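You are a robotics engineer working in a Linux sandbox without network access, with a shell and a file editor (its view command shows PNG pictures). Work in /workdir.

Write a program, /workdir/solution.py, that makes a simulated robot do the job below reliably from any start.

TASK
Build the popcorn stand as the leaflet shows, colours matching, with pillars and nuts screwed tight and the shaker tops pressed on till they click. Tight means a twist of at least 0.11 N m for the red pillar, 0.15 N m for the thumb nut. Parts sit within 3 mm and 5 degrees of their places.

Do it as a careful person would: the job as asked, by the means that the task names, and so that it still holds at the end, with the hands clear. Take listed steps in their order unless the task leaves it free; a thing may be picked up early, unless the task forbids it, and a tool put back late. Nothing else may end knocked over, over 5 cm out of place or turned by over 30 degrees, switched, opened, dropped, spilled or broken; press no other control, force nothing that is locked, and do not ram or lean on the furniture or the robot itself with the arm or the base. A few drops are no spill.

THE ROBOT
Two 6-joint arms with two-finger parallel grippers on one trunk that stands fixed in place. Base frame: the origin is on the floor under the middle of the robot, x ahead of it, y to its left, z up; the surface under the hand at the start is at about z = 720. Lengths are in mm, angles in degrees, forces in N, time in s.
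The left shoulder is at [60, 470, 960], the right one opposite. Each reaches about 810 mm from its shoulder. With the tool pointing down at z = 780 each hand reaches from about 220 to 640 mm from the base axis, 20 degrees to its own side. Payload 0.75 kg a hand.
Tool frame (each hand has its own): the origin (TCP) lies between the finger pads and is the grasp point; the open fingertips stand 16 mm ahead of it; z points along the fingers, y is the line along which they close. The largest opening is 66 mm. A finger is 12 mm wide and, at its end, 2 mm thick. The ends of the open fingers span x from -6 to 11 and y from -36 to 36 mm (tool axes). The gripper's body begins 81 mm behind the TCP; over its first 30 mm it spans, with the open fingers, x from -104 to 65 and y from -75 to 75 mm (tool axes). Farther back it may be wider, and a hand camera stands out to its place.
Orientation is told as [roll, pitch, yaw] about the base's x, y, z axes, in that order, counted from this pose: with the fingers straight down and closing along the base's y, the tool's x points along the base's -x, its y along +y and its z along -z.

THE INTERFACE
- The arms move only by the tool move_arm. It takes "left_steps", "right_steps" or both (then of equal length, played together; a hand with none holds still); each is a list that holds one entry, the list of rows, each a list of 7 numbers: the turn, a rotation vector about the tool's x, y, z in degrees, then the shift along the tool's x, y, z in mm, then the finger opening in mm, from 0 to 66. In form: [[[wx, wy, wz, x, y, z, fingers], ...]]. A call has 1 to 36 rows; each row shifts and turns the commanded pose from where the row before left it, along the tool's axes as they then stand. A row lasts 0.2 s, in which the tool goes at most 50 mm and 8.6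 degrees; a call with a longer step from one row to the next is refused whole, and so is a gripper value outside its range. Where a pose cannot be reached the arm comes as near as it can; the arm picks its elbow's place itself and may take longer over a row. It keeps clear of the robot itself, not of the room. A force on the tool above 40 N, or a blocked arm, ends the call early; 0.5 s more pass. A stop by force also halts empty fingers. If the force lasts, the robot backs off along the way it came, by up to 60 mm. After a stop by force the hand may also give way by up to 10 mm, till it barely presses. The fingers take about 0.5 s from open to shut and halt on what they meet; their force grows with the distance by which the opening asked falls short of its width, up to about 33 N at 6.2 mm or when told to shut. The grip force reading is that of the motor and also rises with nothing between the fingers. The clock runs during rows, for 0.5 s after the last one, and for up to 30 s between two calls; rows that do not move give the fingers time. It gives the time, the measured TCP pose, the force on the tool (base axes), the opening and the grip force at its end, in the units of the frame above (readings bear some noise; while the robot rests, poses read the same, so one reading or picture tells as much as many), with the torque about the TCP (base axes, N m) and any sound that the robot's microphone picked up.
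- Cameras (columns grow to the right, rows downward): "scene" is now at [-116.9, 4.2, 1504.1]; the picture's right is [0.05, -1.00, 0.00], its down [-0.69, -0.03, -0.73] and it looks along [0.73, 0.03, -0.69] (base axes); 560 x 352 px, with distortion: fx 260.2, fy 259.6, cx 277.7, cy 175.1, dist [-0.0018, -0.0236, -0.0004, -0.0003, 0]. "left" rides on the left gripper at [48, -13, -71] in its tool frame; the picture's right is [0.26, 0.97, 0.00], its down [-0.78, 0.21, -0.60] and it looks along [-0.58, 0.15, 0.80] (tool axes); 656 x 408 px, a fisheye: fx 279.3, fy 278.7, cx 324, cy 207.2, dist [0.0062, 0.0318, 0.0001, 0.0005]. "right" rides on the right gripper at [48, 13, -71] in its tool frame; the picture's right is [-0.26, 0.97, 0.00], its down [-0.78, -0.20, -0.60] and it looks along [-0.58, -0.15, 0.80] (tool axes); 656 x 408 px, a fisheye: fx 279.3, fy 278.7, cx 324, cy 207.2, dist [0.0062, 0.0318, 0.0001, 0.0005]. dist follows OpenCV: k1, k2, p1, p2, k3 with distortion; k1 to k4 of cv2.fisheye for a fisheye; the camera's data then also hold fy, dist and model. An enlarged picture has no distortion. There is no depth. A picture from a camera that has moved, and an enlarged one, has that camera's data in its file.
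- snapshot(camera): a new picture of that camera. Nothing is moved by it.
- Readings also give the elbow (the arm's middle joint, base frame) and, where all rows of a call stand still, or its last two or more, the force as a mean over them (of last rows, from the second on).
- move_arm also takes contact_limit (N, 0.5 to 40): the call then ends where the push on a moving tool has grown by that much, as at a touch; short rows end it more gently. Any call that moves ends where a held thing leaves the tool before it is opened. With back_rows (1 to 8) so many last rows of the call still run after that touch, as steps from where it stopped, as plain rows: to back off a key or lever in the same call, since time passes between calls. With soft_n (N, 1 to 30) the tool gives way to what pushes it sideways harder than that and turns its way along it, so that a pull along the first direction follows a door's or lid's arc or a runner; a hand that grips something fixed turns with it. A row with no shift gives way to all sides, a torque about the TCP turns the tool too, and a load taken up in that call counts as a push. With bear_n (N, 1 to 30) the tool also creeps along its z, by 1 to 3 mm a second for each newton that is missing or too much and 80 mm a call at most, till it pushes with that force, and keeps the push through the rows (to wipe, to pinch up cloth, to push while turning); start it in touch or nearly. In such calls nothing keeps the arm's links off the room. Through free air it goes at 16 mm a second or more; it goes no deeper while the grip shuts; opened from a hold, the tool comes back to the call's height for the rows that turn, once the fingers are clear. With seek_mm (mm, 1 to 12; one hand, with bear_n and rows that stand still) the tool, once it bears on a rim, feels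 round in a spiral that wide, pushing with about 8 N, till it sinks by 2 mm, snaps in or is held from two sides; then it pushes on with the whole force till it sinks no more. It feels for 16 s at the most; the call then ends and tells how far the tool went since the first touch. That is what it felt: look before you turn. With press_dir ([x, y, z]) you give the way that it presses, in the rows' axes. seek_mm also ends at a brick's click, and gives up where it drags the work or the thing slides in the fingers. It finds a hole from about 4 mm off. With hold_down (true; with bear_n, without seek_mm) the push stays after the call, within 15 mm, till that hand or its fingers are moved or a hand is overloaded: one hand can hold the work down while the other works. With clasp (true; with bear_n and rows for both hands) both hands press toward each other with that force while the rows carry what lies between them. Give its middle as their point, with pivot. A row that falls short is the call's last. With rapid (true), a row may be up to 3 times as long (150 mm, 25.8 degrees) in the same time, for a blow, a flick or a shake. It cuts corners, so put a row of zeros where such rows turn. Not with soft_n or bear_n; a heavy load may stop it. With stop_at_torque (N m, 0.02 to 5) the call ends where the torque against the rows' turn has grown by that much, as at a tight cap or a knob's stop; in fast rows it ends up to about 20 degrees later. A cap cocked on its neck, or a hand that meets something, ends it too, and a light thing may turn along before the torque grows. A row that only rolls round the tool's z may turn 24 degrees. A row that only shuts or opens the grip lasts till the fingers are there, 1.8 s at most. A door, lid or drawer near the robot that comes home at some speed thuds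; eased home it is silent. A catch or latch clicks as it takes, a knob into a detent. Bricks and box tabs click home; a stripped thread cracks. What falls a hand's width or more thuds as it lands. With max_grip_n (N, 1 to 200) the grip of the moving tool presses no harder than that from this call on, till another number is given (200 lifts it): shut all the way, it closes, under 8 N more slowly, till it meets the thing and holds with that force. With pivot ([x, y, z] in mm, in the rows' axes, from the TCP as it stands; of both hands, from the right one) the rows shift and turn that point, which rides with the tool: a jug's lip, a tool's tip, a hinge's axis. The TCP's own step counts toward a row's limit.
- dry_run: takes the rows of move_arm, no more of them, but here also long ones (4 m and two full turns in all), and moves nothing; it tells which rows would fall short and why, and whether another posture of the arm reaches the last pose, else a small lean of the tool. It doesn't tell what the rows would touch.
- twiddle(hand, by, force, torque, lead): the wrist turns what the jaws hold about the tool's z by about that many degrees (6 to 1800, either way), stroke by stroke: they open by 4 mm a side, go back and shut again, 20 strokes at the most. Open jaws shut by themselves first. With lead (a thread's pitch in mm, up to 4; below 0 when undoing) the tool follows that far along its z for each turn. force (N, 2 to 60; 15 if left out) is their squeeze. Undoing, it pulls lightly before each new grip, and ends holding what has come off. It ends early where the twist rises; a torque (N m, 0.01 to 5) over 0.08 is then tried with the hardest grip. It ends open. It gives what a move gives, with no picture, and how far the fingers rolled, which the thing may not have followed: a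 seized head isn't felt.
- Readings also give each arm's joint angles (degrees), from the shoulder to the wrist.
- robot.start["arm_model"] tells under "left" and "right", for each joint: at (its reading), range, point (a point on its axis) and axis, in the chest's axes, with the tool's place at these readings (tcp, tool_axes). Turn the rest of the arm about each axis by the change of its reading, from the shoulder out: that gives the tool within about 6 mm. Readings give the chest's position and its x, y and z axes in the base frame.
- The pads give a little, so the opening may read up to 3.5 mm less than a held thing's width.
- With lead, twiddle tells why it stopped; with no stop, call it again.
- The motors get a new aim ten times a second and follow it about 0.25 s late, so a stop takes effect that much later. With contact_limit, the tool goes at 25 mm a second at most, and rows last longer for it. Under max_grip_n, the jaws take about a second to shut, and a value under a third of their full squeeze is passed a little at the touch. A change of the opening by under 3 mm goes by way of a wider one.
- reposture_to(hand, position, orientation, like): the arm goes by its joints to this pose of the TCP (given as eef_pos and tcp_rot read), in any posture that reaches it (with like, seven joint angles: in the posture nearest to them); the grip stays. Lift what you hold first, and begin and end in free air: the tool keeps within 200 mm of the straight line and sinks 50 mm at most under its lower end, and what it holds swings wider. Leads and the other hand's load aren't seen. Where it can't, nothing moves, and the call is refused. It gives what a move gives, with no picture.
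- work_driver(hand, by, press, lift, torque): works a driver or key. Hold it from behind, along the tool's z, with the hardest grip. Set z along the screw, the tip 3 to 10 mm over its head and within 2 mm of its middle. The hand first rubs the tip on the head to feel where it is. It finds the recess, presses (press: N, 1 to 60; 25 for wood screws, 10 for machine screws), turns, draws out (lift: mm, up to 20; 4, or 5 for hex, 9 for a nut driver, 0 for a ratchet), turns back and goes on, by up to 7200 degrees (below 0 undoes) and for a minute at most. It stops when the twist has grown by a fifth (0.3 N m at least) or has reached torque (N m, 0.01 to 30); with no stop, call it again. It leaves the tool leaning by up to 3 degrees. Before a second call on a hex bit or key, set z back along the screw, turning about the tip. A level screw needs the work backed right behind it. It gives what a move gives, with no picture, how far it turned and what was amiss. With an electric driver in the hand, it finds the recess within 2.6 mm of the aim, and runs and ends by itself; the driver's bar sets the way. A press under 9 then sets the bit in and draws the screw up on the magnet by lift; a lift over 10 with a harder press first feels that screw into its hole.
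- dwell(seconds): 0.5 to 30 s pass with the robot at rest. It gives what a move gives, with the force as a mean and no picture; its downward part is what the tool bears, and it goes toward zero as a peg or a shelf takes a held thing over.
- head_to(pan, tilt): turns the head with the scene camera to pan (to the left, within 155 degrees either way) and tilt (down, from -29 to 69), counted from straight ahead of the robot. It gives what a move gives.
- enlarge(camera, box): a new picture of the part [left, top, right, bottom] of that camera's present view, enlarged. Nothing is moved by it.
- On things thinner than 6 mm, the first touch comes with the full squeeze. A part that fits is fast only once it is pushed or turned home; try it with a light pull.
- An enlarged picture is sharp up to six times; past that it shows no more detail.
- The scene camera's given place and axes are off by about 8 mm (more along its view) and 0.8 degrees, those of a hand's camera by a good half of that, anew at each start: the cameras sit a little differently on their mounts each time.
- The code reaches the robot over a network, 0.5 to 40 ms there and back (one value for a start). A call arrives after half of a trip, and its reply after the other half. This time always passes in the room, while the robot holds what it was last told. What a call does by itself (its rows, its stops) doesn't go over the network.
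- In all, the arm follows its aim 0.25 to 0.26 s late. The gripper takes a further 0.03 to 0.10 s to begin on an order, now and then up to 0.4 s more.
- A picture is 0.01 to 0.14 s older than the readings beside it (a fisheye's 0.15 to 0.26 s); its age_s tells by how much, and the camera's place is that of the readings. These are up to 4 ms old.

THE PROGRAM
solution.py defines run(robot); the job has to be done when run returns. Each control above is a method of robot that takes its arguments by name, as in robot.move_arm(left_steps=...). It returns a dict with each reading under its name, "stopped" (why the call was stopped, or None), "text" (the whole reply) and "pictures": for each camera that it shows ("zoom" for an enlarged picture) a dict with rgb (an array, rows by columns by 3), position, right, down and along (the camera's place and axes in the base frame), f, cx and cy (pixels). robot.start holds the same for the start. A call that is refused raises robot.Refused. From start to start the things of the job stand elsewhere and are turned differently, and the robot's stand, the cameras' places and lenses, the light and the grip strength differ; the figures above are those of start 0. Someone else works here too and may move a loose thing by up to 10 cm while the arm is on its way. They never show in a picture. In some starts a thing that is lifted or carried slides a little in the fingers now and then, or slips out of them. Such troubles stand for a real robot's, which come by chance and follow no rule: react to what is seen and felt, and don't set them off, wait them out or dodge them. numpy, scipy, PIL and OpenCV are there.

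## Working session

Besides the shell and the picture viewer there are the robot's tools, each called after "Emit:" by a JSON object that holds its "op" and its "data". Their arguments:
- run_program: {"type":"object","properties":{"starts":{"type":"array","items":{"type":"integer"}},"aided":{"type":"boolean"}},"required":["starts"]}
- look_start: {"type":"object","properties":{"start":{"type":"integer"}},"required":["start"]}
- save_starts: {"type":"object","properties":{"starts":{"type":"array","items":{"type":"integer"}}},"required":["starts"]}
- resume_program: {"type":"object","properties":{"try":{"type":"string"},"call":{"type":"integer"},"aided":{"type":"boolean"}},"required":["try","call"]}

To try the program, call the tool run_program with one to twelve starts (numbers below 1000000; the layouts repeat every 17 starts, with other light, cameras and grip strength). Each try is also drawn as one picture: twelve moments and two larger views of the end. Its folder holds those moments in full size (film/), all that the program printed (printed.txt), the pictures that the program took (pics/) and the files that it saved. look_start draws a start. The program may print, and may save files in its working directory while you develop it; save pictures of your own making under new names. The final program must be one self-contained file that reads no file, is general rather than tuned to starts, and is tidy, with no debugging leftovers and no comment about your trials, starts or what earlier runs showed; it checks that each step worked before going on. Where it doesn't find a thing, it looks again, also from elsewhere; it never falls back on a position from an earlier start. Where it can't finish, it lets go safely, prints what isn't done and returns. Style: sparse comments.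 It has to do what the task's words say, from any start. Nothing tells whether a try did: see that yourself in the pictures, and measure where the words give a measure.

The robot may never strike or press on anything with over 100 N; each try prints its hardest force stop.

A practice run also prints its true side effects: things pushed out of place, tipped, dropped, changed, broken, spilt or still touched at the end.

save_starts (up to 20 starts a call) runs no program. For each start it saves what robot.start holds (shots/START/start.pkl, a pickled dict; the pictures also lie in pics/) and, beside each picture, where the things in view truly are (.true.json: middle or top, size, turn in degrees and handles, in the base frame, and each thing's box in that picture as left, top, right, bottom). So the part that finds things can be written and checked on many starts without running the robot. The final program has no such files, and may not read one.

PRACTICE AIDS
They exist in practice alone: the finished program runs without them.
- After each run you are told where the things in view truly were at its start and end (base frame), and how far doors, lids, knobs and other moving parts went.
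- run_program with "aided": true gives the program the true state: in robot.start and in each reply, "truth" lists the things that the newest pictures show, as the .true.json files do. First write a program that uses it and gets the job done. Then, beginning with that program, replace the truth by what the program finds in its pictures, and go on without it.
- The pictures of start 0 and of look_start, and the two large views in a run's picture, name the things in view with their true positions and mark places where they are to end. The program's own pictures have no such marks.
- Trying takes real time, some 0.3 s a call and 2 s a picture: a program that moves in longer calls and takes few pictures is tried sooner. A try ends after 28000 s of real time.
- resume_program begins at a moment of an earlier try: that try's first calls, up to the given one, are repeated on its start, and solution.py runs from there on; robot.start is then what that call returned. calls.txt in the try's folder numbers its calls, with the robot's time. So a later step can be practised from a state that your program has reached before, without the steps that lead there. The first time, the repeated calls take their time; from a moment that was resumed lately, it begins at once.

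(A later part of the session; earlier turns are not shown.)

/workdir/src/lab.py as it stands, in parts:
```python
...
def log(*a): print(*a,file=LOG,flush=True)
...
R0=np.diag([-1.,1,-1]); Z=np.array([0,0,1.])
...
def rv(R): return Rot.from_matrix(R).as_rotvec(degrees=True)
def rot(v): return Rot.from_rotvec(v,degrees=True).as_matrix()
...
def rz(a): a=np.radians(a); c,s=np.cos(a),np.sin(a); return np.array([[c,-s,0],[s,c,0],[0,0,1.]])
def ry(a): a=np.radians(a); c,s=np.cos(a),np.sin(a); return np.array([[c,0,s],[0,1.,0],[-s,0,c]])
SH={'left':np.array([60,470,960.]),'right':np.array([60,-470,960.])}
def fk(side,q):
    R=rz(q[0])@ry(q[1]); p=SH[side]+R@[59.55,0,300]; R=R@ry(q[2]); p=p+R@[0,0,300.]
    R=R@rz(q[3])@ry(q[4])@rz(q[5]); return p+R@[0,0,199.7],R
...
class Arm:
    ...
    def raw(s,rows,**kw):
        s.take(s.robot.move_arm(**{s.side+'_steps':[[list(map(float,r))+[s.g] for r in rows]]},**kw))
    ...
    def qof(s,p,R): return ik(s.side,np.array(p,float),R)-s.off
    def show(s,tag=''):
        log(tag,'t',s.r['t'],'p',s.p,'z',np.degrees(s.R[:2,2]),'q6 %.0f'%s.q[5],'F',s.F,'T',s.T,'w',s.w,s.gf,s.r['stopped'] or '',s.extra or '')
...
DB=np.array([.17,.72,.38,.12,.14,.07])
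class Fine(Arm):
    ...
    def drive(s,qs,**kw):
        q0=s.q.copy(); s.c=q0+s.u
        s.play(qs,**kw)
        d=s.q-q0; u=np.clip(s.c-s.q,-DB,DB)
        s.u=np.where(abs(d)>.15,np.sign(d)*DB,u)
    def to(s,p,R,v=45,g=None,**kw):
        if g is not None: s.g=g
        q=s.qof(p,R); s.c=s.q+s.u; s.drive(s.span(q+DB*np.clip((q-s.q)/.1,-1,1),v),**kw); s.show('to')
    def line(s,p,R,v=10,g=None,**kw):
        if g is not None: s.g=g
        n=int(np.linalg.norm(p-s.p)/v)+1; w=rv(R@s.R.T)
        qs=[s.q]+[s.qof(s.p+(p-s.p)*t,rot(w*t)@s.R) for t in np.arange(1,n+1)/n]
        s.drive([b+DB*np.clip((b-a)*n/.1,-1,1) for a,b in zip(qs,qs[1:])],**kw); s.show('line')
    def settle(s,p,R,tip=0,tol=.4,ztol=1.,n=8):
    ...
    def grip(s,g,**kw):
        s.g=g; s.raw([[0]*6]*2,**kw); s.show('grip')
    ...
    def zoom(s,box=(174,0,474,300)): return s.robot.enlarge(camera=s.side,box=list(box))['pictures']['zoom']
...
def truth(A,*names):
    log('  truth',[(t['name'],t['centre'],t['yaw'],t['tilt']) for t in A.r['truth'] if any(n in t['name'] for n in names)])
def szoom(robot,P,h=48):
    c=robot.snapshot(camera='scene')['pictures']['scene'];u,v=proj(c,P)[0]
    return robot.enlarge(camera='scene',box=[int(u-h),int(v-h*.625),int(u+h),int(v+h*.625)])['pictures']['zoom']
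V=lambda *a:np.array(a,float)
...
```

View /workdir/v/maps.png

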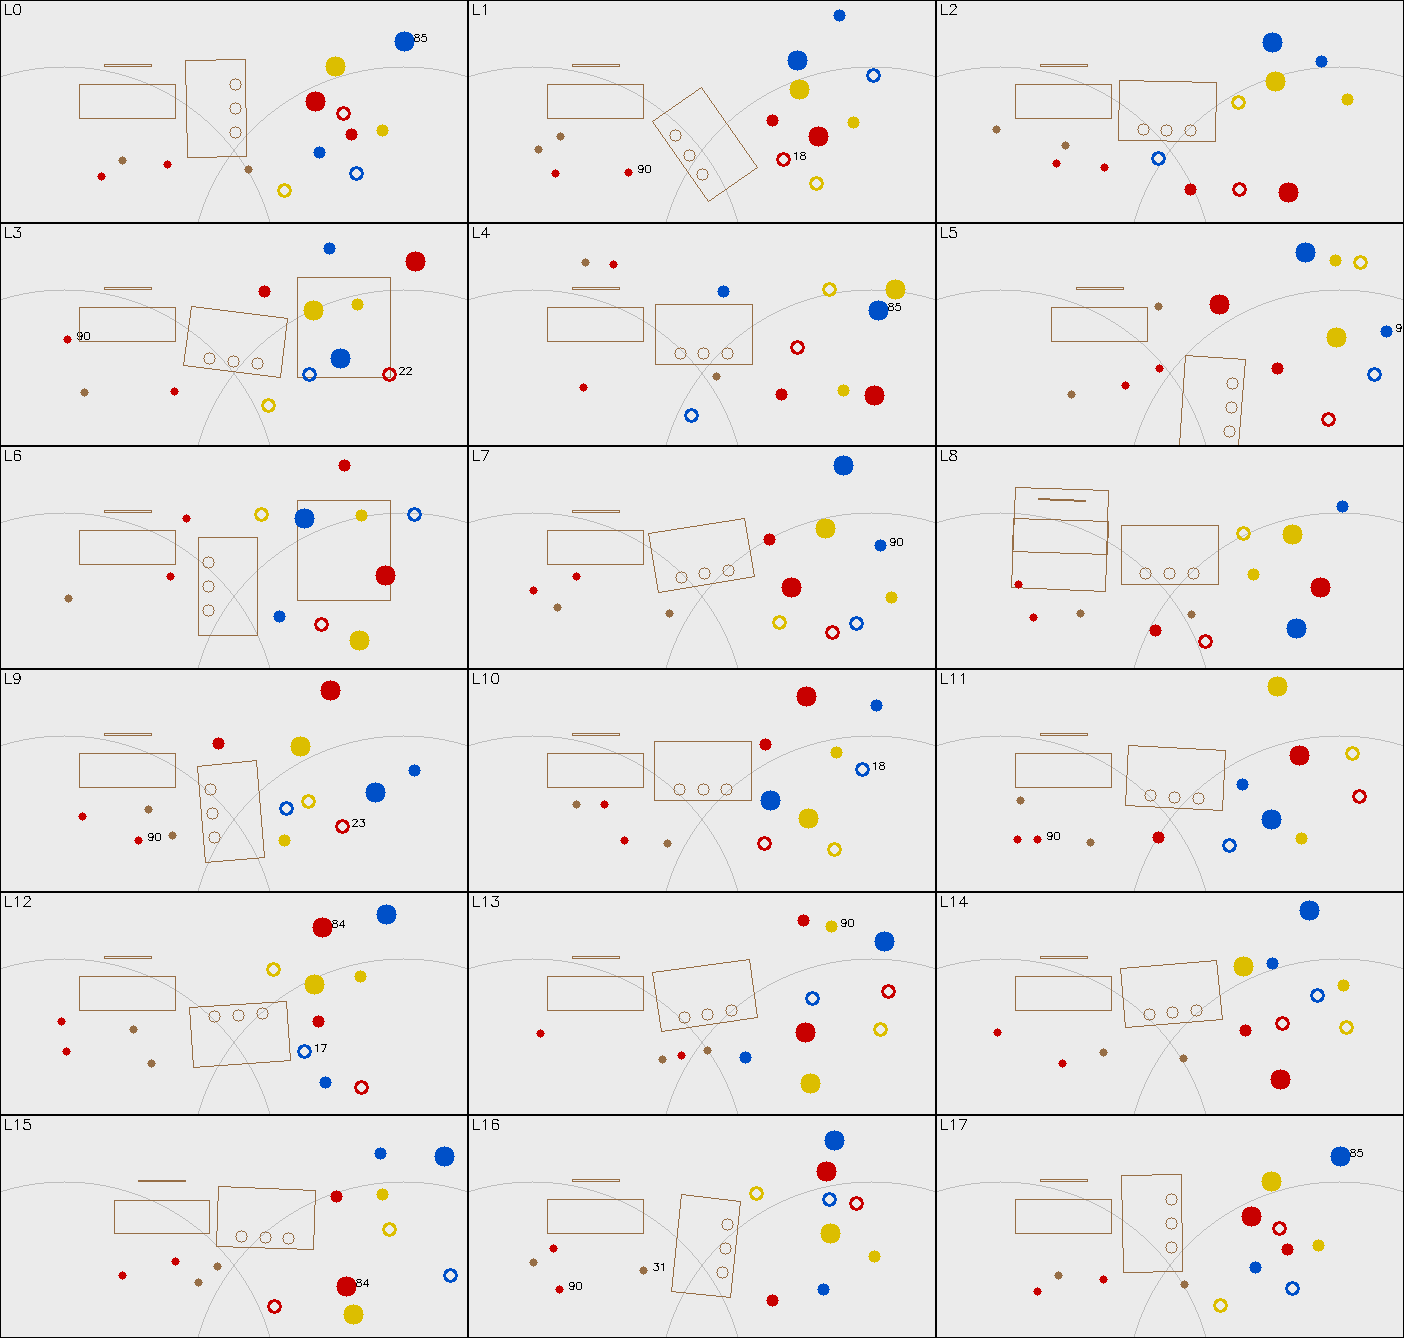

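View /workdir/v/a.png

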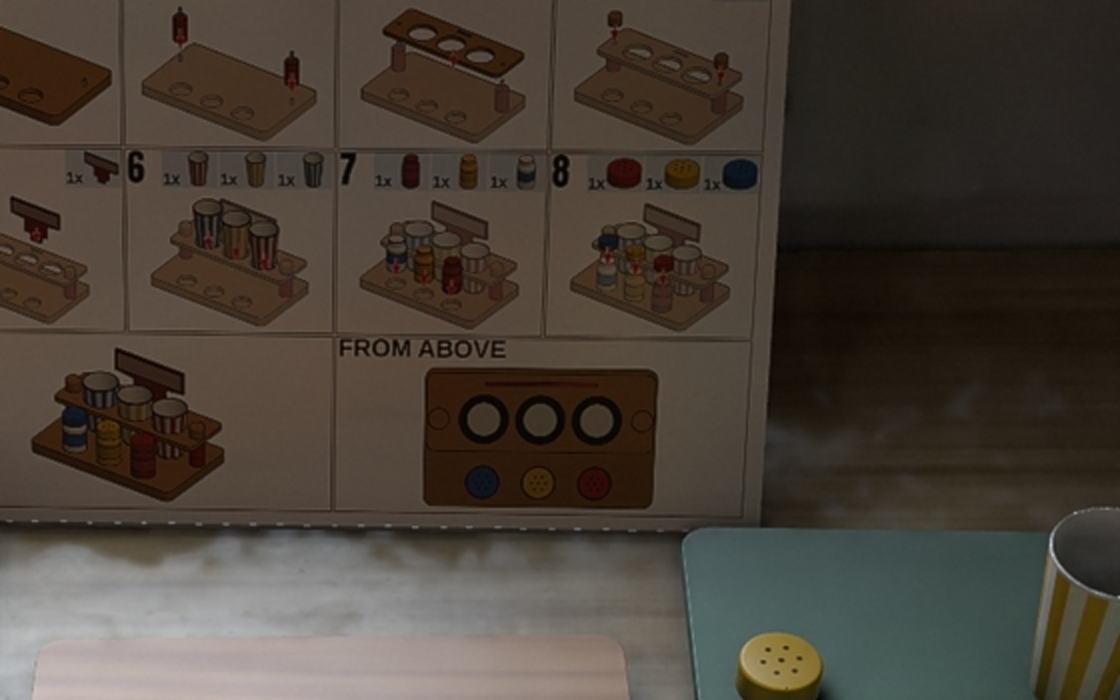

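```bash
cd /workdir; cat >> src/lab.py <<'E'
CR={'left':rot([-31.17,-24.02,72.42]),'right':rot([-25.65,-33.37,100.78])}
MOUNT={'left':(V(48.05,-12.73,-70.95)+[-3.95,1.44,1.36],rot([-.28,-.07,0])@CR['left']),'right':(V(48.05,12.73,-70.95)+[-1.09,-1.01,0],rot([.22,.05,0])@CR['right'])}
def arms(robot): return Fine(robot,'left',[-.85,.14,-.25,2.03,-.19,-.11]),Fine(robot,'right',[1.27,.18,.01,-3.7,-.5,-.68])
def campose(A): m,r=MOUNT[A.side]; return A.p+A.R@m,A.R@r
def look(A,P,h):
    p,R=campose(A);d=(P-p)@R;r=np.hypot(*d[:2]);uv=d[:2]/r*np.arctan2(r,d[2])*279.3+[324,207];k=h/np.linalg.norm(d)*279.3
    c=A.zoom([int(max(0,uv[0]-k)),int(max(0,uv[1]-k)),int(min(656,uv[0]+k)),int(min(408,uv[1]+k))])
    n=np.c_[c['right'],c['down'],c['along']];log('look',uv,rv(n.T@fk(A.side,A.q)[1]@CR[A.side]))
    c.update(position=p,right=R[:,0],down=R[:,1],along=R[:,2],q=A.q.copy(),tp=A.p.copy(),tR=A.R.copy());return c
def tool(side,P,tilt=0,spin=0):
    a=np.degrees(np.arctan2(P[1]-SH[side][1],P[0]-60));return rz(a)@ry(-tilt)@R0@rz(spin)
E
cat src/lab.py - > solution.py <<'E'
def run(robot):
    L,R=arms(robot);D={};t0=time.time();log('wall',t0)
    R.to(V(250,-430,1080),R0);robot.head_to(pan=15,tilt=45)
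    P=V(300,150,1000)
    for i,(sp,g) in enumerate(((0,66),(0,0),(90,66),(-90,66))):
        L.to(P,rz(19)@ry(-40+80)@R0@rz(sp),g=g);L.raw([[0]*6])
        D['grip%d'%i]=szoom(robot,L.p-L.R[:,2]*70,90);D['grip%d'%i].update(tp=L.p,tR=L.R)
    def view(A,name,P,h,tilts=(0,35),d=150):
        for t in tilts:
            Rt=tool(A.side,P,t);m,r=MOUNT[A.side];dirn=Rt@r@V(0,-np.sin(.35),np.cos(.35))
            p=P-dirn*d-Rt@m;log(name,p)
            A.to(V(p[0],p[1],900),Rt);A.to(p,Rt);A.raw([[0]*6]);D[name+str(t)]=look(A,P,h)
        A.to(V(p[0],p[1],900),Rt)
    view(L,'nut',V(457,280,739),20,(-20,20),170);view(L,'pillar',V(398,464,751),40,(-10,20),170)
    view(L,'sign',V(658,295,775),85,(-15,15),220)
    view(R,'shaker',V(480,-235,762),45,(-15,15),170);view(R,'tub',V(582,-223,772),60,(-20,10),190)
    view(R,'top',V(297,-353,728),28,(-25,-5),170)
    pickle.dump(D,open('d.pkl','wb'));log('wall',time.time(),time.time()-t0)
E
```

```text
(no output)
```

Emit:
{"op": "run_program", "data": {"starts": [12,29], "aided": true}}

```text
start 12: the program crashed; ended at 36 s after 36 calls; force stops 0; side effects: none; picture: runs/013_start12/film.png
truly, at the start (base frame, mm): popcorn stand base middle [445.0, -16.0, 736.0], turned 94.0 degrees; tub rack middle [558.0, 295.0, 749.0], turned -90.0 degrees; popcorn sign middle [658.0, 295.0, 775.0], turned -90.0 degrees; blue striped popcorn tub middle [777.0, -424.0, 763.0], turned -16.0 degrees; salt shaker middle [310.0, -255.0, 753.0], turned -116.0 degrees; yellow striped popcorn tub middle [582.0, -223.0, 772.0], turned -117.0 degrees; cheese shaker middle [605.0, -351.0, 762.0], turned 120.0 degrees; red striped popcorn tub middle [741.0, -245.0, 745.0], turned -73.0 degrees; chilli shaker middle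 [480.0, -235.0, 762.0], turned 17.0 degrees; red pillar middle [479.0, 480.0, 751.0], turned -58.0 degrees; thumb nut middle [364.0, 230.0, 730.0], turned 168.0 degrees; red pillar middle [398.0, 464.0, 751.0], turned -27.0 degrees; thumb nut middle [457.0, 280.0, 739.0], turned 32.0 degrees; blue shaker top middle [396.0, -195.0, 733.0], turned 75.0 degrees; yellow shaker top middle [626.0, -110.0, 728.0], turned -12.0 degrees; red shaker top middle [297.0, -353.0, 728.0], turned -35.0 degrees
truly, at the end (base frame, mm): popcorn stand base middle [445.0, -16.0, 736.0], turned 94.0 degrees; tub rack middle [558.0, 295.0, 749.0], turned -90.0 degrees; popcorn sign middle [658.0, 295.0, 775.0], turned -90.0 degrees; blue striped popcorn tub middle [777.0, -424.0, 763.0], turned -16.0 degrees; salt shaker middle [310.0, -255.0, 753.0], turned -116.0 degrees; yellow striped popcorn tub middle [582.0, -223.0, 772.0], turned -117.0 degrees; cheese shaker middle [605.0, -351.0, 762.0], turned 120.0 degrees; red striped popcorn tub middle [741.0, -245.0, 745.0], turned -73.0 degrees; chilli shaker middle [480.0, -235.0, 762.0], turned 17.0 degrees; red pillar middle [479.0, 480.0, 751.0], turned -58.0 degrees; thumb nut middle [364.0, 230.0, 730.0], turned 168.0 degrees; red pillar middle [398.0, 464.0, 751.0], turned -27.0 degrees; thumb nut middle [457.0, 280.0, 739.0], turned 32.0 degrees; blue shaker top middle [396.0, -195.0, 733.0], turned 75.0 degrees; yellow shaker top middle [626.0, -110.0, 728.0], turned -12.0 degrees; red shaker top middle [297.0, -353.0, 728.0], turned -35.0 degrees
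solution.py:25: RuntimeWarning: invalid value encountered in arccos
  b=np.arccos(c); q2=np.degrees(np.arctan2(r,w[2])-np.arctan2(300*np.sin(b),UP+300*c))-UPA; q3=np.degrees(b)+UPA
  r = _umath_linalg.det(a, signature=signature)
Traceback (most recent call last):
  File "solution.py", line 132, in run
    view(L,'sign',V(658,295,775),85,(-15,15),220)
    ~~~~^^^^^^^^^^^^^^^^^^^^^^^^^^^^^^^^^^^^^^^^^
  File "solution.py", line 129, in view
    A.to(V(p[0],p[1],900),Rt);A.to(p,Rt);A.raw([[0]*6]);D[name+str(t)]=look(A,P,h)
    ~~~~^^^^^^^^^^^^^^^^^^^^^
  File "solution.py", line 74, in to
    q=s.qof(p,R); s.c=s.q+s.u; s.drive(s.span(q+DB*np.clip((q-s.q)/.1,-1,1),v),**kw); s.show('to')
                                       ~~~~~~^^^^^^^^^^^^^^^^^^^^^^^^^^^^^^^^^
  File "solution.py", line 56, in span
    n=int(np.ceil(20*max(max(np.linalg.norm(a[0]-b[0])/v,np.linalg.norm(rv(a[1].T@b[1]))/w) for a,b in zip(P,P[1:]))+1e-6))
                     ~~~^^^^^^^^^^^^^^^^^^^^^^^^^^^^^^^^^^^^^^^^^^^^^^^^^^^^^^^^^^^^^^^^^^^^^^^^^^^^^^^^^^^^^^^^^^^^
  File "solution.py", line 56, in <genexpr>
    n=int(np.ceil(20*max(max(np.linalg.norm(a[0]-b[0])/v,np.linalg.norm(rv(a[1].T@b[1]))/w) for a,b in zip(P,P[1:]))+1e-6))
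                                                                        ~~^^^^^^^^^^^^^
  File "solution.py", line 8, in rv
    def rv(R): return Rot.from_matrix(R).as_rotvec(degrees=True)
                      ~~~~~~~~~~~~~~~^^^
  File "scipy/spatial/transform/_rotation.pyx", line 1159, in scipy.spatial.transform._rotation.Rotation.from_matrix
numpy.linalg.LinAlgError: SVD did not converge

start 29: the program crashed; ended at 36 s after 36 calls; force stops 0; side effects: none; picture: runs/013_start29/film.png
truly, at the start (base frame, mm): popcorn stand base middle [445.0, -16.0, 736.0], turned 94.0 degrees; tub rack middle [558.0, 295.0, 749.0], turned -90.0 degrees; popcorn sign middle [658.0, 295.0, 775.0], turned -90.0 degrees; blue striped popcorn tub middle [777.0, -424.0, 763.0], turned -16.0 degrees; salt shaker middle [310.0, -255.0, 753.0], turned -116.0 degrees; yellow striped popcorn tub middle [582.0, -223.0, 772.0], turned -117.0 degrees; cheese shaker middle [605.0, -351.0, 762.0], turned 120.0 degrees; red striped popcorn tub middle [741.0, -245.0, 745.0], turned -73.0 degrees; chilli shaker middle [480.0, -235.0, 762.0], turned 17.0 degrees; red pillar middle [479.0, 480.0, 751.0], turned -58.0 degrees; thumb nut middle [364.0, 230.0, 730.0], turned 168.0 degrees; red pillar middle [398.0, 464.0, 751.0], turned -27.0 degrees; thumb nut middle [457.0, 280.0, 739.0], turned 32.0 degrees; blue shaker top middle [396.0, -195.0, 733.0], turned 75.0 degrees; yellow shaker top middle [626.0, -110.0, 728.0], turned -12.0 degrees; red shaker top middle [297.0, -353.0, 728.0], turned -35.0 degrees
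truly, at the end (base frame, mm): popcorn stand base middle [445.0, -16.0, 736.0], turned 94.0 degrees; tub rack middle [558.0, 295.0, 749.0], turned -90.0 degrees; popcorn sign middle [658.0, 295.0, 775.0], turned -90.0 degrees; blue striped popcorn tub middle [777.0, -424.0, 763.0], turned -16.0 degrees; salt shaker middle [310.0, -255.0, 753.0], turned -116.0 degrees; yellow striped popcorn tub middle [582.0, -223.0, 772.0], turned -117.0 degrees; cheese shaker middle [605.0, -351.0, 762.0], turned 120.0 degrees; red striped popcorn tub middle [741.0, -245.0, 745.0], turned -73.0 degrees; chilli shaker middle [480.0, -235.0, 762.0], turned 17.0 degrees; red pillar middle [479.0, 480.0, 751.0], turned -58.0 degrees; thumb nut middle [364.0, 230.0, 730.0], turned 168.0 degrees; red pillar middle [398.0, 464.0, 751.0], turned -27.0 degrees; thumb nut middle [457.0, 280.0, 739.0], turned 32.0 degrees; blue shaker top middle [396.0, -195.0, 733.0], turned 75.0 degrees; yellow shaker top middle [626.0, -110.0, 728.0], turned -12.0 degrees; red shaker top middle [297.0, -353.0, 728.0], turned -35.0 degrees
solution.py:25: RuntimeWarning: invalid value encountered in arccos
  b=np.arccos(c); q2=np.degrees(np.arctan2(r,w[2])-np.arctan2(300*np.sin(b),UP+300*c))-UPA; q3=np.degrees(b)+UPA
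  r = _umath_linalg.det(a, signature=signature)
Traceback (most recent call last):
  File "solution.py", line 132, in run
    view(L,'sign',V(658,295,775),85,(-15,15),220)
    ~~~~^^^^^^^^^^^^^^^^^^^^^^^^^^^^^^^^^^^^^^^^^
  File "solution.py", line 129, in view
    A.to(V(p[0],p[1],900),Rt);A.to(p,Rt);A.raw([[0]*6]);D[name+str(t)]=look(A,P,h)
    ~~~~^^^^^^^^^^^^^^^^^^^^^
  File "solution.py", line 74, in to
    q=s.qof(p,R); s.c=s.q+s.u; s.drive(s.span(q+DB*np.clip((q-s.q)/.1,-1,1),v),**kw); s.show('to')
                                       ~~~~~~^^^^^^^^^^^^^^^^^^^^^^^^^^^^^^^^^
  File "solution.py", line 56, in span
    n=int(np.ceil(20*max(max(np.linalg.norm(a[0]-b[0])/v,np.linalg.norm(rv(a[1].T@b[1]))/w) for a,b in zip(P,P[1:]))+1e-6))
                     ~~~^^^^^^^^^^^^^^^^^^^^^^^^^^^^^^^^^^^^^^^^^^^^^^^^^^^^^^^^^^^^^^^^^^^^^^^^^^^^^^^^^^^^^^^^^^^^
  File "solution.py", line 56, in <genexpr>
    n=int(np.ceil(20*max(max(np.linalg.norm(a[0]-b[0])/v,np.linalg.norm(rv(a[1].T@b[1]))/w) for a,b in zip(P,P[1:]))+1e-6))
                                                                        ~~^^^^^^^^^^^^^
  File "solution.py", line 8, in rv
    def rv(R): return Rot.from_matrix(R).as_rotvec(degrees=True)
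                      ~~~~~~~~~~~~~~~^^^
  File "scipy/spatial/transform/_rotation.pyx", line 1159, in scipy.spatial.transform._rotation.Rotation.from_matrix
numpy.linalg.LinAlgError: SVD did not converge
```

```bash
cd /workdir; grep -h wall runs/013*/log.txt; grep -E "look|stopped|reach" runs/013_start12/log.txt | cut -c1-200; tail -2 runs/013_start12/log.txt
```

```text
wall 1798038715.1363564
wall 1798038715.1563041
look [322.68 110.02] [0.03 0.03 0.01]
look [321.62 103.15] [ 0.03 -0.02  0.04]
look [324.66 110.24] [-0.04  0.01  0.03]
look [321.21 112.64] [0.02 0.06 0.03]
to t 35.6 p [362.84 462.97 903.46] z [19.98 -0.2 ] q6 -1 F [-0.3  1.3 -5.4] T [-0.02 -0.12  0.02] w 66.0 0.1  
sign [675.68 283.82 915.66]
```

```bash
cd /workdir; python - <<'E'
s=open('solution.py').read()
s=s.replace("20,(-20,20),170","20,(5,35),150").replace("40,(-10,20),170","40,(5,35),150").replace("85,(-15,15),220","85,(15,35),220")
s=s.replace("45,(-15,15),170","45,(5,35),150").replace("60,(-20,10),190","60,(15,35),190").replace("28,(-25,-5),170","28,(0,20),150")
open('solution.py','w').write(s)
E
```

```text
(no output)
```

Emit:
{"op": "run_program", "data": {"starts": [12], "aided": true}}

```text
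start 12: the program ran to its end; ended at 70 s after 72 calls; force stops 0; side effects: none; picture: runs/014_start12/film.png
truly, at the start (base frame, mm): popcorn stand base middle [445.0, -16.0, 736.0], turned 94.0 degrees; tub rack middle [558.0, 295.0, 749.0], turned -90.0 degrees; popcorn sign middle [658.0, 295.0, 775.0], turned -90.0 degrees; blue striped popcorn tub middle [777.0, -424.0, 763.0], turned -16.0 degrees; salt shaker middle [310.0, -255.0, 753.0], turned -116.0 degrees; yellow striped popcorn tub middle [582.0, -223.0, 772.0], turned -117.0 degrees; cheese shaker middle [605.0, -351.0, 762.0], turned 120.0 degrees; red striped popcorn tub middle [741.0, -245.0, 745.0], turned -73.0 degrees; chilli shaker middle [480.0, -235.0, 762.0], turned 17.0 degrees; red pillar middle [479.0, 480.0, 751.0], turned -58.0 degrees; thumb nut middle [364.0, 230.0, 730.0], turned 168.0 degrees; red pillar middle [398.0, 464.0, 751.0], turned -27.0 degrees; thumb nut middle [457.0, 280.0, 739.0], turned 32.0 degrees; blue shaker top middle [396.0, -195.0, 733.0], turned 75.0 degrees; yellow shaker top middle [626.0, -110.0, 728.0], turned -12.0 degrees; red shaker top middle [297.0, -353.0, 728.0], turned -35.0 degrees
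truly, at the end (base frame, mm): popcorn stand base middle [445.0, -16.0, 736.0], turned 94.0 degrees; tub rack middle [558.0, 295.0, 749.0], turned -90.0 degrees; popcorn sign middle [658.0, 295.0, 775.0], turned -90.0 degrees; blue striped popcorn tub middle [777.0, -424.0, 763.0], turned -16.0 degrees; salt shaker middle [310.0, -255.0, 753.0], turned -116.0 degrees; yellow striped popcorn tub middle [582.0, -223.0, 772.0], turned -117.0 degrees; cheese shaker middle [605.0, -351.0, 762.0], turned 120.0 degrees; red striped popcorn tub middle [741.0, -245.0, 745.0], turned -73.0 degrees; chilli shaker middle [480.0, -235.0, 762.0], turned 17.0 degrees; red pillar middle [479.0, 480.0, 751.0], turned -58.0 degrees; thumb nut middle [364.0, 230.0, 730.0], turned 168.0 degrees; red pillar middle [398.0, 464.0, 751.0], turned -27.0 degrees; thumb nut middle [457.0, 280.0, 739.0], turned 32.0 degrees; blue shaker top middle [396.0, -195.0, 733.0], turned 75.0 degrees; yellow shaker top middle [626.0, -110.0, 728.0], turned -12.0 degrees; red shaker top middle [297.0, -353.0, 728.0], turned -35.0 degrees
```

```bash
cd /workdir; grep -h wall runs/014*/log.txt; python - <<'E'
import pickle,cv2,numpy as np
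D=pickle.load(open('runs/014_start12/d.pkl','rb'))
g=[D['grip%d'%i]['rgb'] for i in range(4)]
im=np.vstack([np.hstack(g[:2]),np.hstack(g[2:])]);cv2.imwrite('v/a.png',(255*(im/255.)**.5).astype('u1')[...,::-1])
I=[cv2.resize(D[k]['rgb'],(380,380),interpolation=cv2.INTER_AREA) for k in D if 'grip' not in k]
cv2.imwrite('v/b.png',np.vstack([np.hstack(I[i:i+4]) for i in(0,4,8)])[...,::-1])
E
```

```text
wall 1798038858.1420455
wall 1798038922.0428445 63.900800466537476
```

View /workdir/v/a.png

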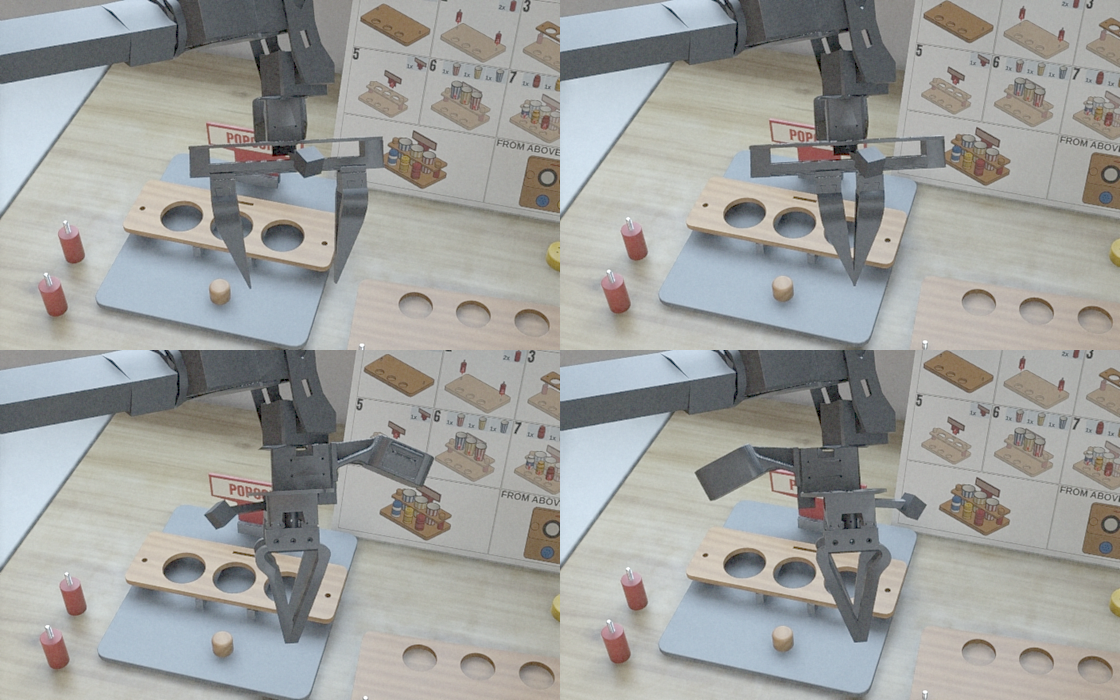

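View /workdir/v/b.png

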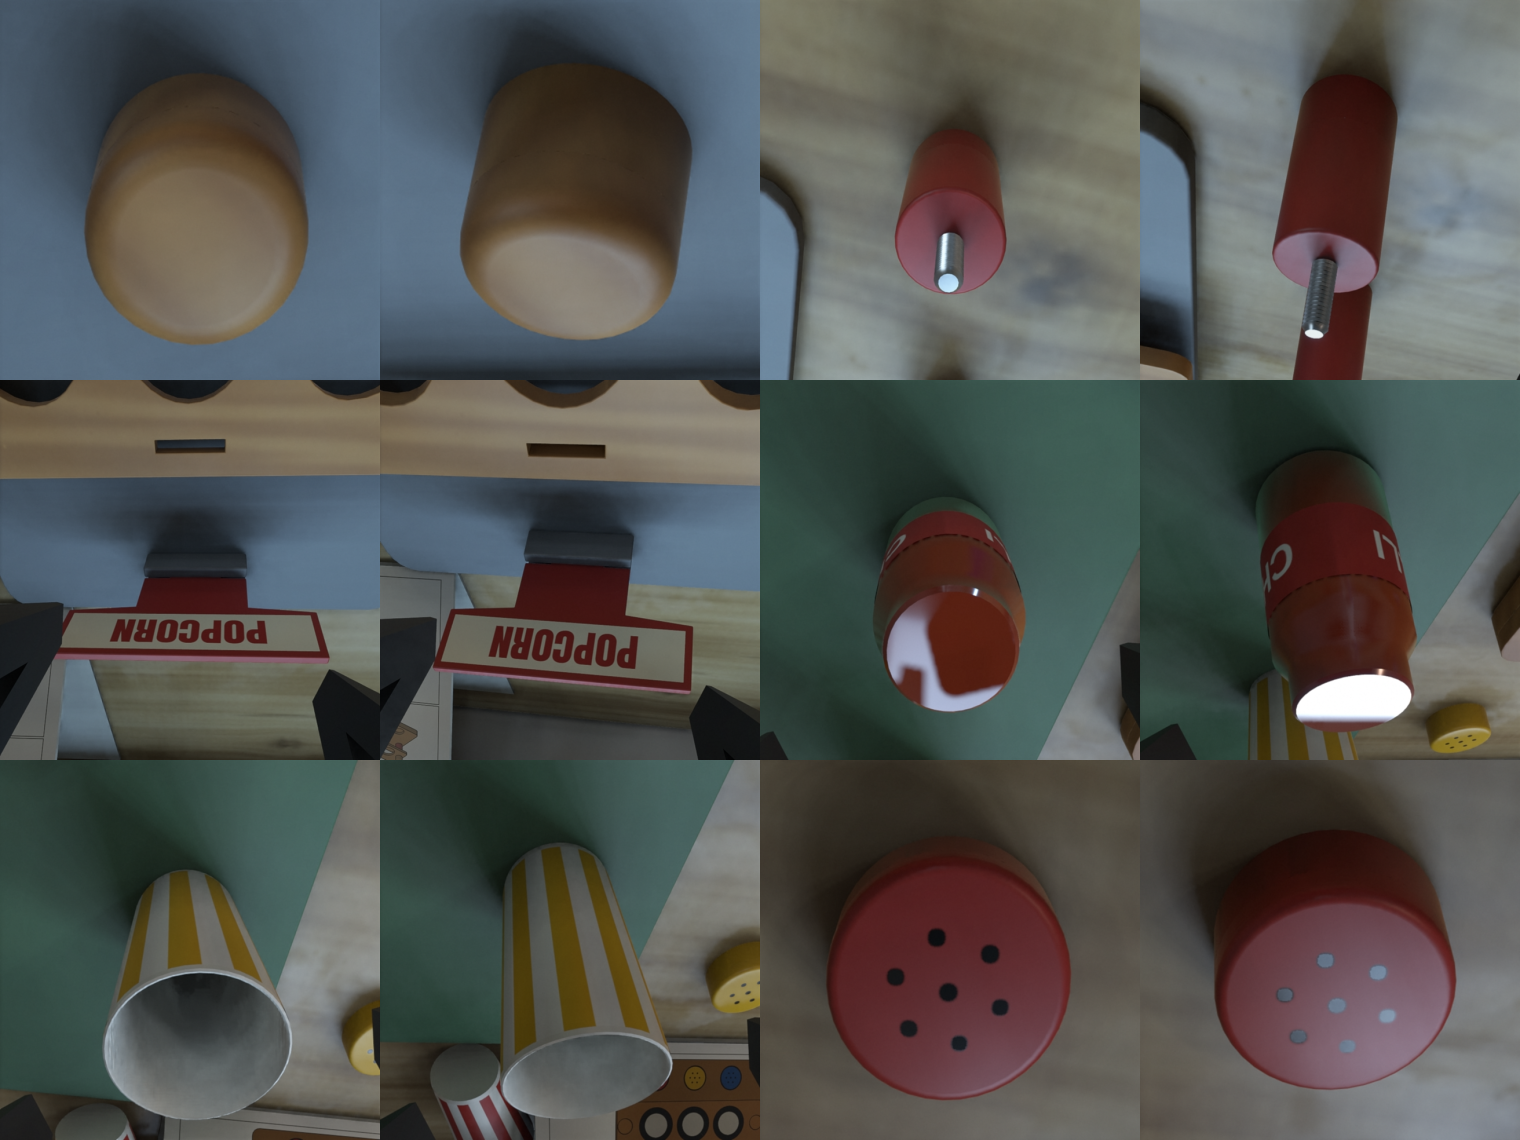

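```bash
cd /workdir; cat > plane.py <<'E'
import pickle,cv2,numpy as np
def proj(c,P):
    d=P-c['position'];z=d@c['along']
    return np.stack([c['f']*(d@c['right'])/z+c['cx'],c['f']*(d@c['down'])/z+c['cy']],-1)
def plane(c,O,a,b,ur,vr,res,step=20,gam=.6):
    U,Vv=np.meshgrid(np.arange(*ur,res),np.arange(vr[1],vr[0],-res))
    uv=proj(c,O+U[...,None]*a+Vv[...,None]*b).astype('f4')
    im=cv2.remap(c['rgb'],uv[...,0],uv[...,1],cv2.INTER_CUBIC);im=(255*(im/255.)**gam).astype('u1');o=im.copy()
    for u in range(-200,200,step):
        x=int(round((u-ur[0])/res));cv2.line(o,(x,0),(x,2000),(0,255,255),1);cv2.putText(im,str(u),(x,10),0,.35,(255,255,0));cv2.putText(o,str(u),(x,10),0,.35,(255,255,0))
        y=int(round((vr[1]-u)/res));cv2.line(o,(0,y),(2000,y),(0,255,255),1);cv2.putText(im,str(u),(0,y),0,.35,(255,255,0));cv2.putText(o,str(u),(0,y),0,.35,(255,255,0))
    return cv2.addWeighted(im,.7,o,.3,0)
E
python - <<'E'
import sys;sys.path.insert(0,'/workdir')
from plane import *
D=pickle.load(open('/workdir/runs/014_start12/d.pkl','rb'))
o=[]
c=D['grip0'];o.append(plane(c,c['tp']+c['tR'][:,0]*10,c['tR'][:,1],-c['tR'][:,2],(-90,90),(-30,220),.4))
c=D['grip2'];s=np.sign((c['position']-c['tp'])@c['tR'][:,1]);print((c['position']-c['tp'])@c['tR'])
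o.append(plane(c,c['tp'],c['tR'][:,0],-c['tR'][:,2],(-130,80),(-30,220),.4))
o.append(plane(c,c['tp']+s*36*c['tR'][:,1],c['tR'][:,0],-c['tR'][:,2],(-60,60),(-30,220),.4))
cv2.imwrite('/workdir/v/a.png',np.hstack(o)[...,::-1])
o=[]
c=D['sign35'];o.append(plane(c,np.array([656,295,729.]),np.array([0,-1,0]),np.array([0,0,1]),(-75,75),(-15,105),.25,10))
prof={'pillar35':((398,464,720),[(0,12.5),(44,12.5),(44,3),(62,3)]),'shaker35':((480,-235,729),[(0,19),(16,19),(36,19),(50,19),(55,16),(66,16)]),'tub35':((582,-223,729),[(0,21),(85,29)]),'nut35':((457,280,729),[(0,12.5),(17,12.5),(20,9.5)]),'top20':((297,-353,720),[(0,19),(15,19),(16,17.5)])}
for k,(P,pr) in prof.items():
    c=D[k];im=(255*(c['rgb']/255.)**.6).astype('u1');t=np.linspace(0,2*np.pi,60)
    for z,r in pr: cv2.polylines(im,[proj(c,P+np.c_[r*np.cos(t),r*np.sin(t),z+0*t]).round().astype('i4')],True,(0,255,0),1)
    o.append(cv2.resize(im[::-1,::-1],(480,480),interpolation=cv2.INTER_AREA))
a=np.hstack(o[:3]);b=np.hstack(o[3:]+[np.zeros((480,120,3),'u1')])
cv2.imwrite('/workdir/v/b.png',np.vstack([a,b])[...,::-1])
E
```

```text
[  19.23813026 -661.16188863  -95.65350767]
```

View /workdir/v/a.png

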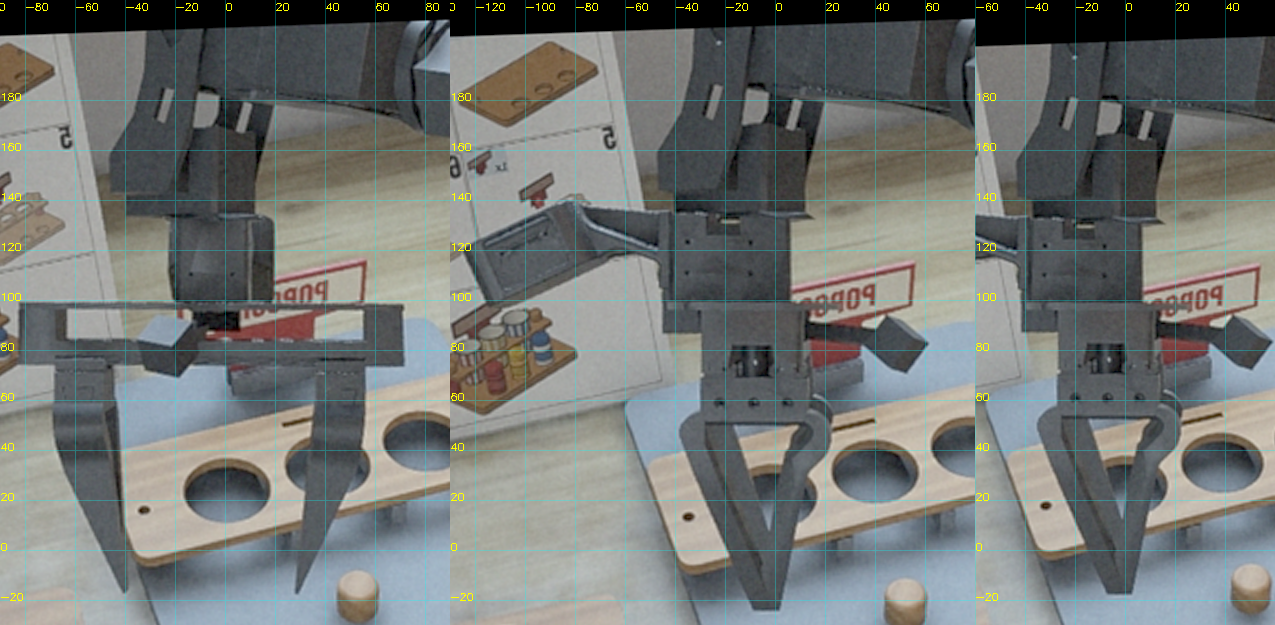

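View /workdir/v/b.png

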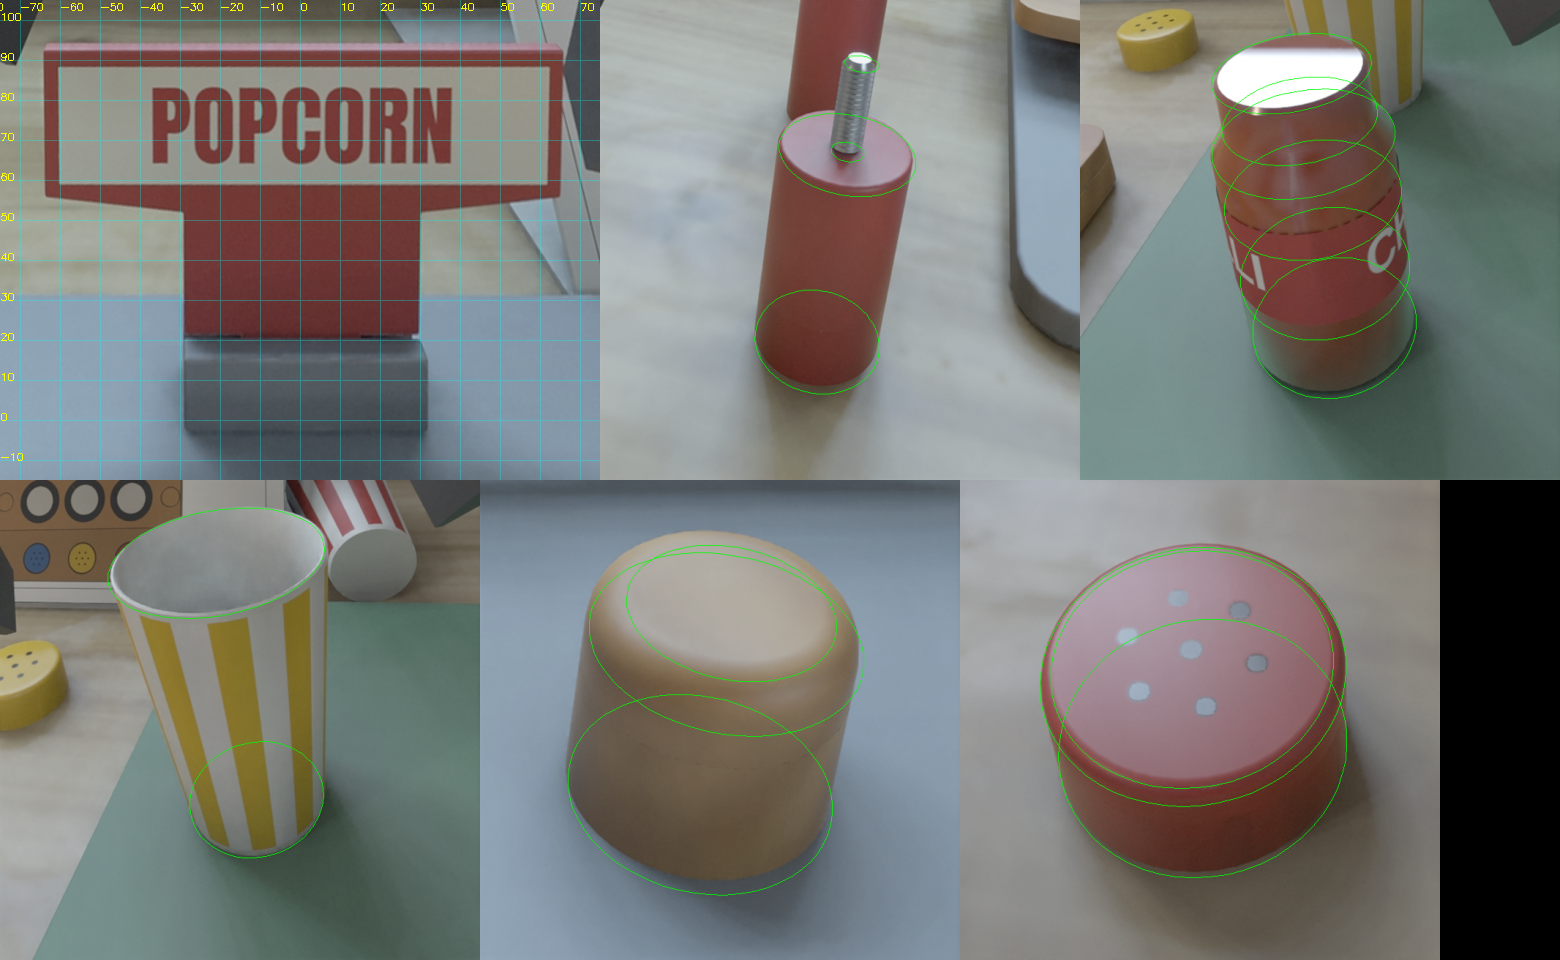

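```bash
cd /workdir
cat src/lab.py - > solution.py <<'E'
def get(A,n): return [t for t in A.r['truth'] if n in t['name']][0]
def run(robot):
    L,R=arms(robot);t0=time.time();log('wall',t0)
    L.to(V(250,430,1080),R0);robot.head_to(pan=0,tilt=45)
    def hold(B,yaw,tilt,w=-33,z=749.5): return V(B[0],B[1],z)+rz(yaw)@V(w,-53,0)-(rz(yaw-90)@ry(-tilt)@V(0,0,-12)+12*Z),rz(yaw-90)@ry(-tilt)@R0
    def drag(a,b,tilt,n):
        p,Rt=hold(a[:2],a[2],tilt)
        R.to(p+80*Z,Rt,g=50);R.line(p+20*Z,Rt,v=20);R.line(p,Rt,v=5);R.settle(p,Rt,tol=1);R.zoom();R.grip(0);truth(R,'base')
        for i in range(1,n+1):
            qs=[R.q]+[R.qof(*hold((a+(b-a)*t)[:2],(a+(b-a)*t)[2],tilt)) for t in (i-1+np.arange(1,9)/8)/n]
            R.drive([y+DB*np.clip((y-x)*8/.1,-1,1) for x,y in zip(qs,qs[1:])]);R.show('drag');log(a+(b-a)*i/n);truth(R,'base')
        R.zoom();R.grip(45);R.line(R.p+60*Z,R.R,v=20);truth(R,'base')
    drag(V(445,-16,93.7),V(365,-5,93.7),20,2)
    t=get(R,'base');drag(V(*t['centre'][:2],t['yaw']),V(365,-5,-90),0,5)
    t=get(R,'base');drag(V(*t['centre'][:2],t['yaw']),V(322,-25,-90),0,1)
    log('wall',time.time(),time.time()-t0)
E
```

```text
(no output)
```

Emit:
{"op": "run_program", "data": {"starts": [12], "aided": true}}

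```text
start 12: the program crashed; ended at 32 s after 29 calls; force stops 0; side effects: ps base is still touched; picture: runs/015_start12/film.png
truly, at the start (base frame, mm): popcorn stand base middle [445.0, -16.0, 736.0], turned 94.0 degrees; tub rack middle [558.0, 295.0, 749.0], turned -90.0 degrees; popcorn sign middle [658.0, 295.0, 775.0], turned -90.0 degrees; blue striped popcorn tub middle [777.0, -424.0, 763.0], turned -16.0 degrees; salt shaker middle [310.0, -255.0, 753.0], turned -116.0 degrees; yellow striped popcorn tub middle [582.0, -223.0, 772.0], turned -117.0 degrees; cheese shaker middle [605.0, -351.0, 762.0], turned 120.0 degrees; red striped popcorn tub middle [741.0, -245.0, 745.0], turned -73.0 degrees; chilli shaker middle [480.0, -235.0, 762.0], turned 17.0 degrees; red pillar middle [479.0, 480.0, 751.0], turned -58.0 degrees; thumb nut middle [364.0, 230.0, 730.0], turned 168.0 degrees; red pillar middle [398.0, 464.0, 751.0], turned -27.0 degrees; thumb nut middle [457.0, 280.0, 739.0], turned 32.0 degrees; blue shaker top middle [396.0, -195.0, 733.0], turned 75.0 degrees; yellow shaker top middle [626.0, -110.0, 728.0], turned -12.0 degrees; red shaker top middle [297.0, -353.0, 728.0], turned -35.0 degrees
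truly, at the end (base frame, mm): popcorn stand base middle [343.0, -10.0, 736.0], turned 60.0 degrees; tub rack middle [558.0, 295.0, 749.0], turned -90.0 degrees; popcorn sign middle [658.0, 295.0, 775.0], turned -90.0 degrees; blue striped popcorn tub middle [777.0, -424.0, 763.0], turned -16.0 degrees; salt shaker middle [310.0, -255.0, 753.0], turned -116.0 degrees; yellow striped popcorn tub middle [582.0, -223.0, 772.0], turned -117.0 degrees; cheese shaker middle [605.0, -351.0, 762.0], turned 120.0 degrees; red striped popcorn tub middle [741.0, -245.0, 745.0], turned -73.0 degrees; chilli shaker middle [480.0, -235.0, 762.0], turned 17.0 degrees; red pillar middle [479.0, 480.0, 751.0], turned -58.0 degrees; thumb nut middle [364.0, 230.0, 730.0], turned 168.0 degrees; red pillar middle [398.0, 464.0, 751.0], turned -27.0 degrees; thumb nut middle [457.0, 280.0, 739.0], turned 32.0 degrees; blue shaker top middle [396.0, -195.0, 733.0], turned 75.0 degrees; yellow shaker top middle [626.0, -110.0, 728.0], turned -12.0 degrees; red shaker top middle [297.0, -353.0, 728.0], turned -35.0 degrees
Traceback (most recent call last):
  File "solution.py", line 131, in run
    t=get(R,'base');drag(V(*t['centre'][:2],t['yaw']),V(365,-5,-90),0,5)
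                    ~~~~^^^^^^^^^^^^^^^^^^^^^^^^^^^^^^^^^^^^^^^^^^^^^^^^
  File "solution.py", line 128, in drag
    R.drive([y+DB*np.clip((y-x)*8/.1,-1,1) for x,y in zip(qs,qs[1:])]);R.show('drag');log(a+(b-a)*i/n);truth(R,'base')
    ~~~~~~~^^^^^^^^^^^^^^^^^^^^^^^^^^^^^^^^^^^^^^^^^^^^^^^^^^^^^^^^^^^
  File "solution.py", line 69, in drive
    s.play(qs,**kw)
    ~~~~~~^^^^^^^^^
  File "solution.py", line 50, in play
    s.take(s.robot.move_arm(**{s.side+'_steps':[rows[i:i+36]]},**kw))
           ~~~~~~~~~~~~~~~~^^^^^^^^^^^^^^^^^^^^^^^^^^^^^^^^^^^^^^^^^
Refused: row 1 steps farther than a row can; nothing moved
```

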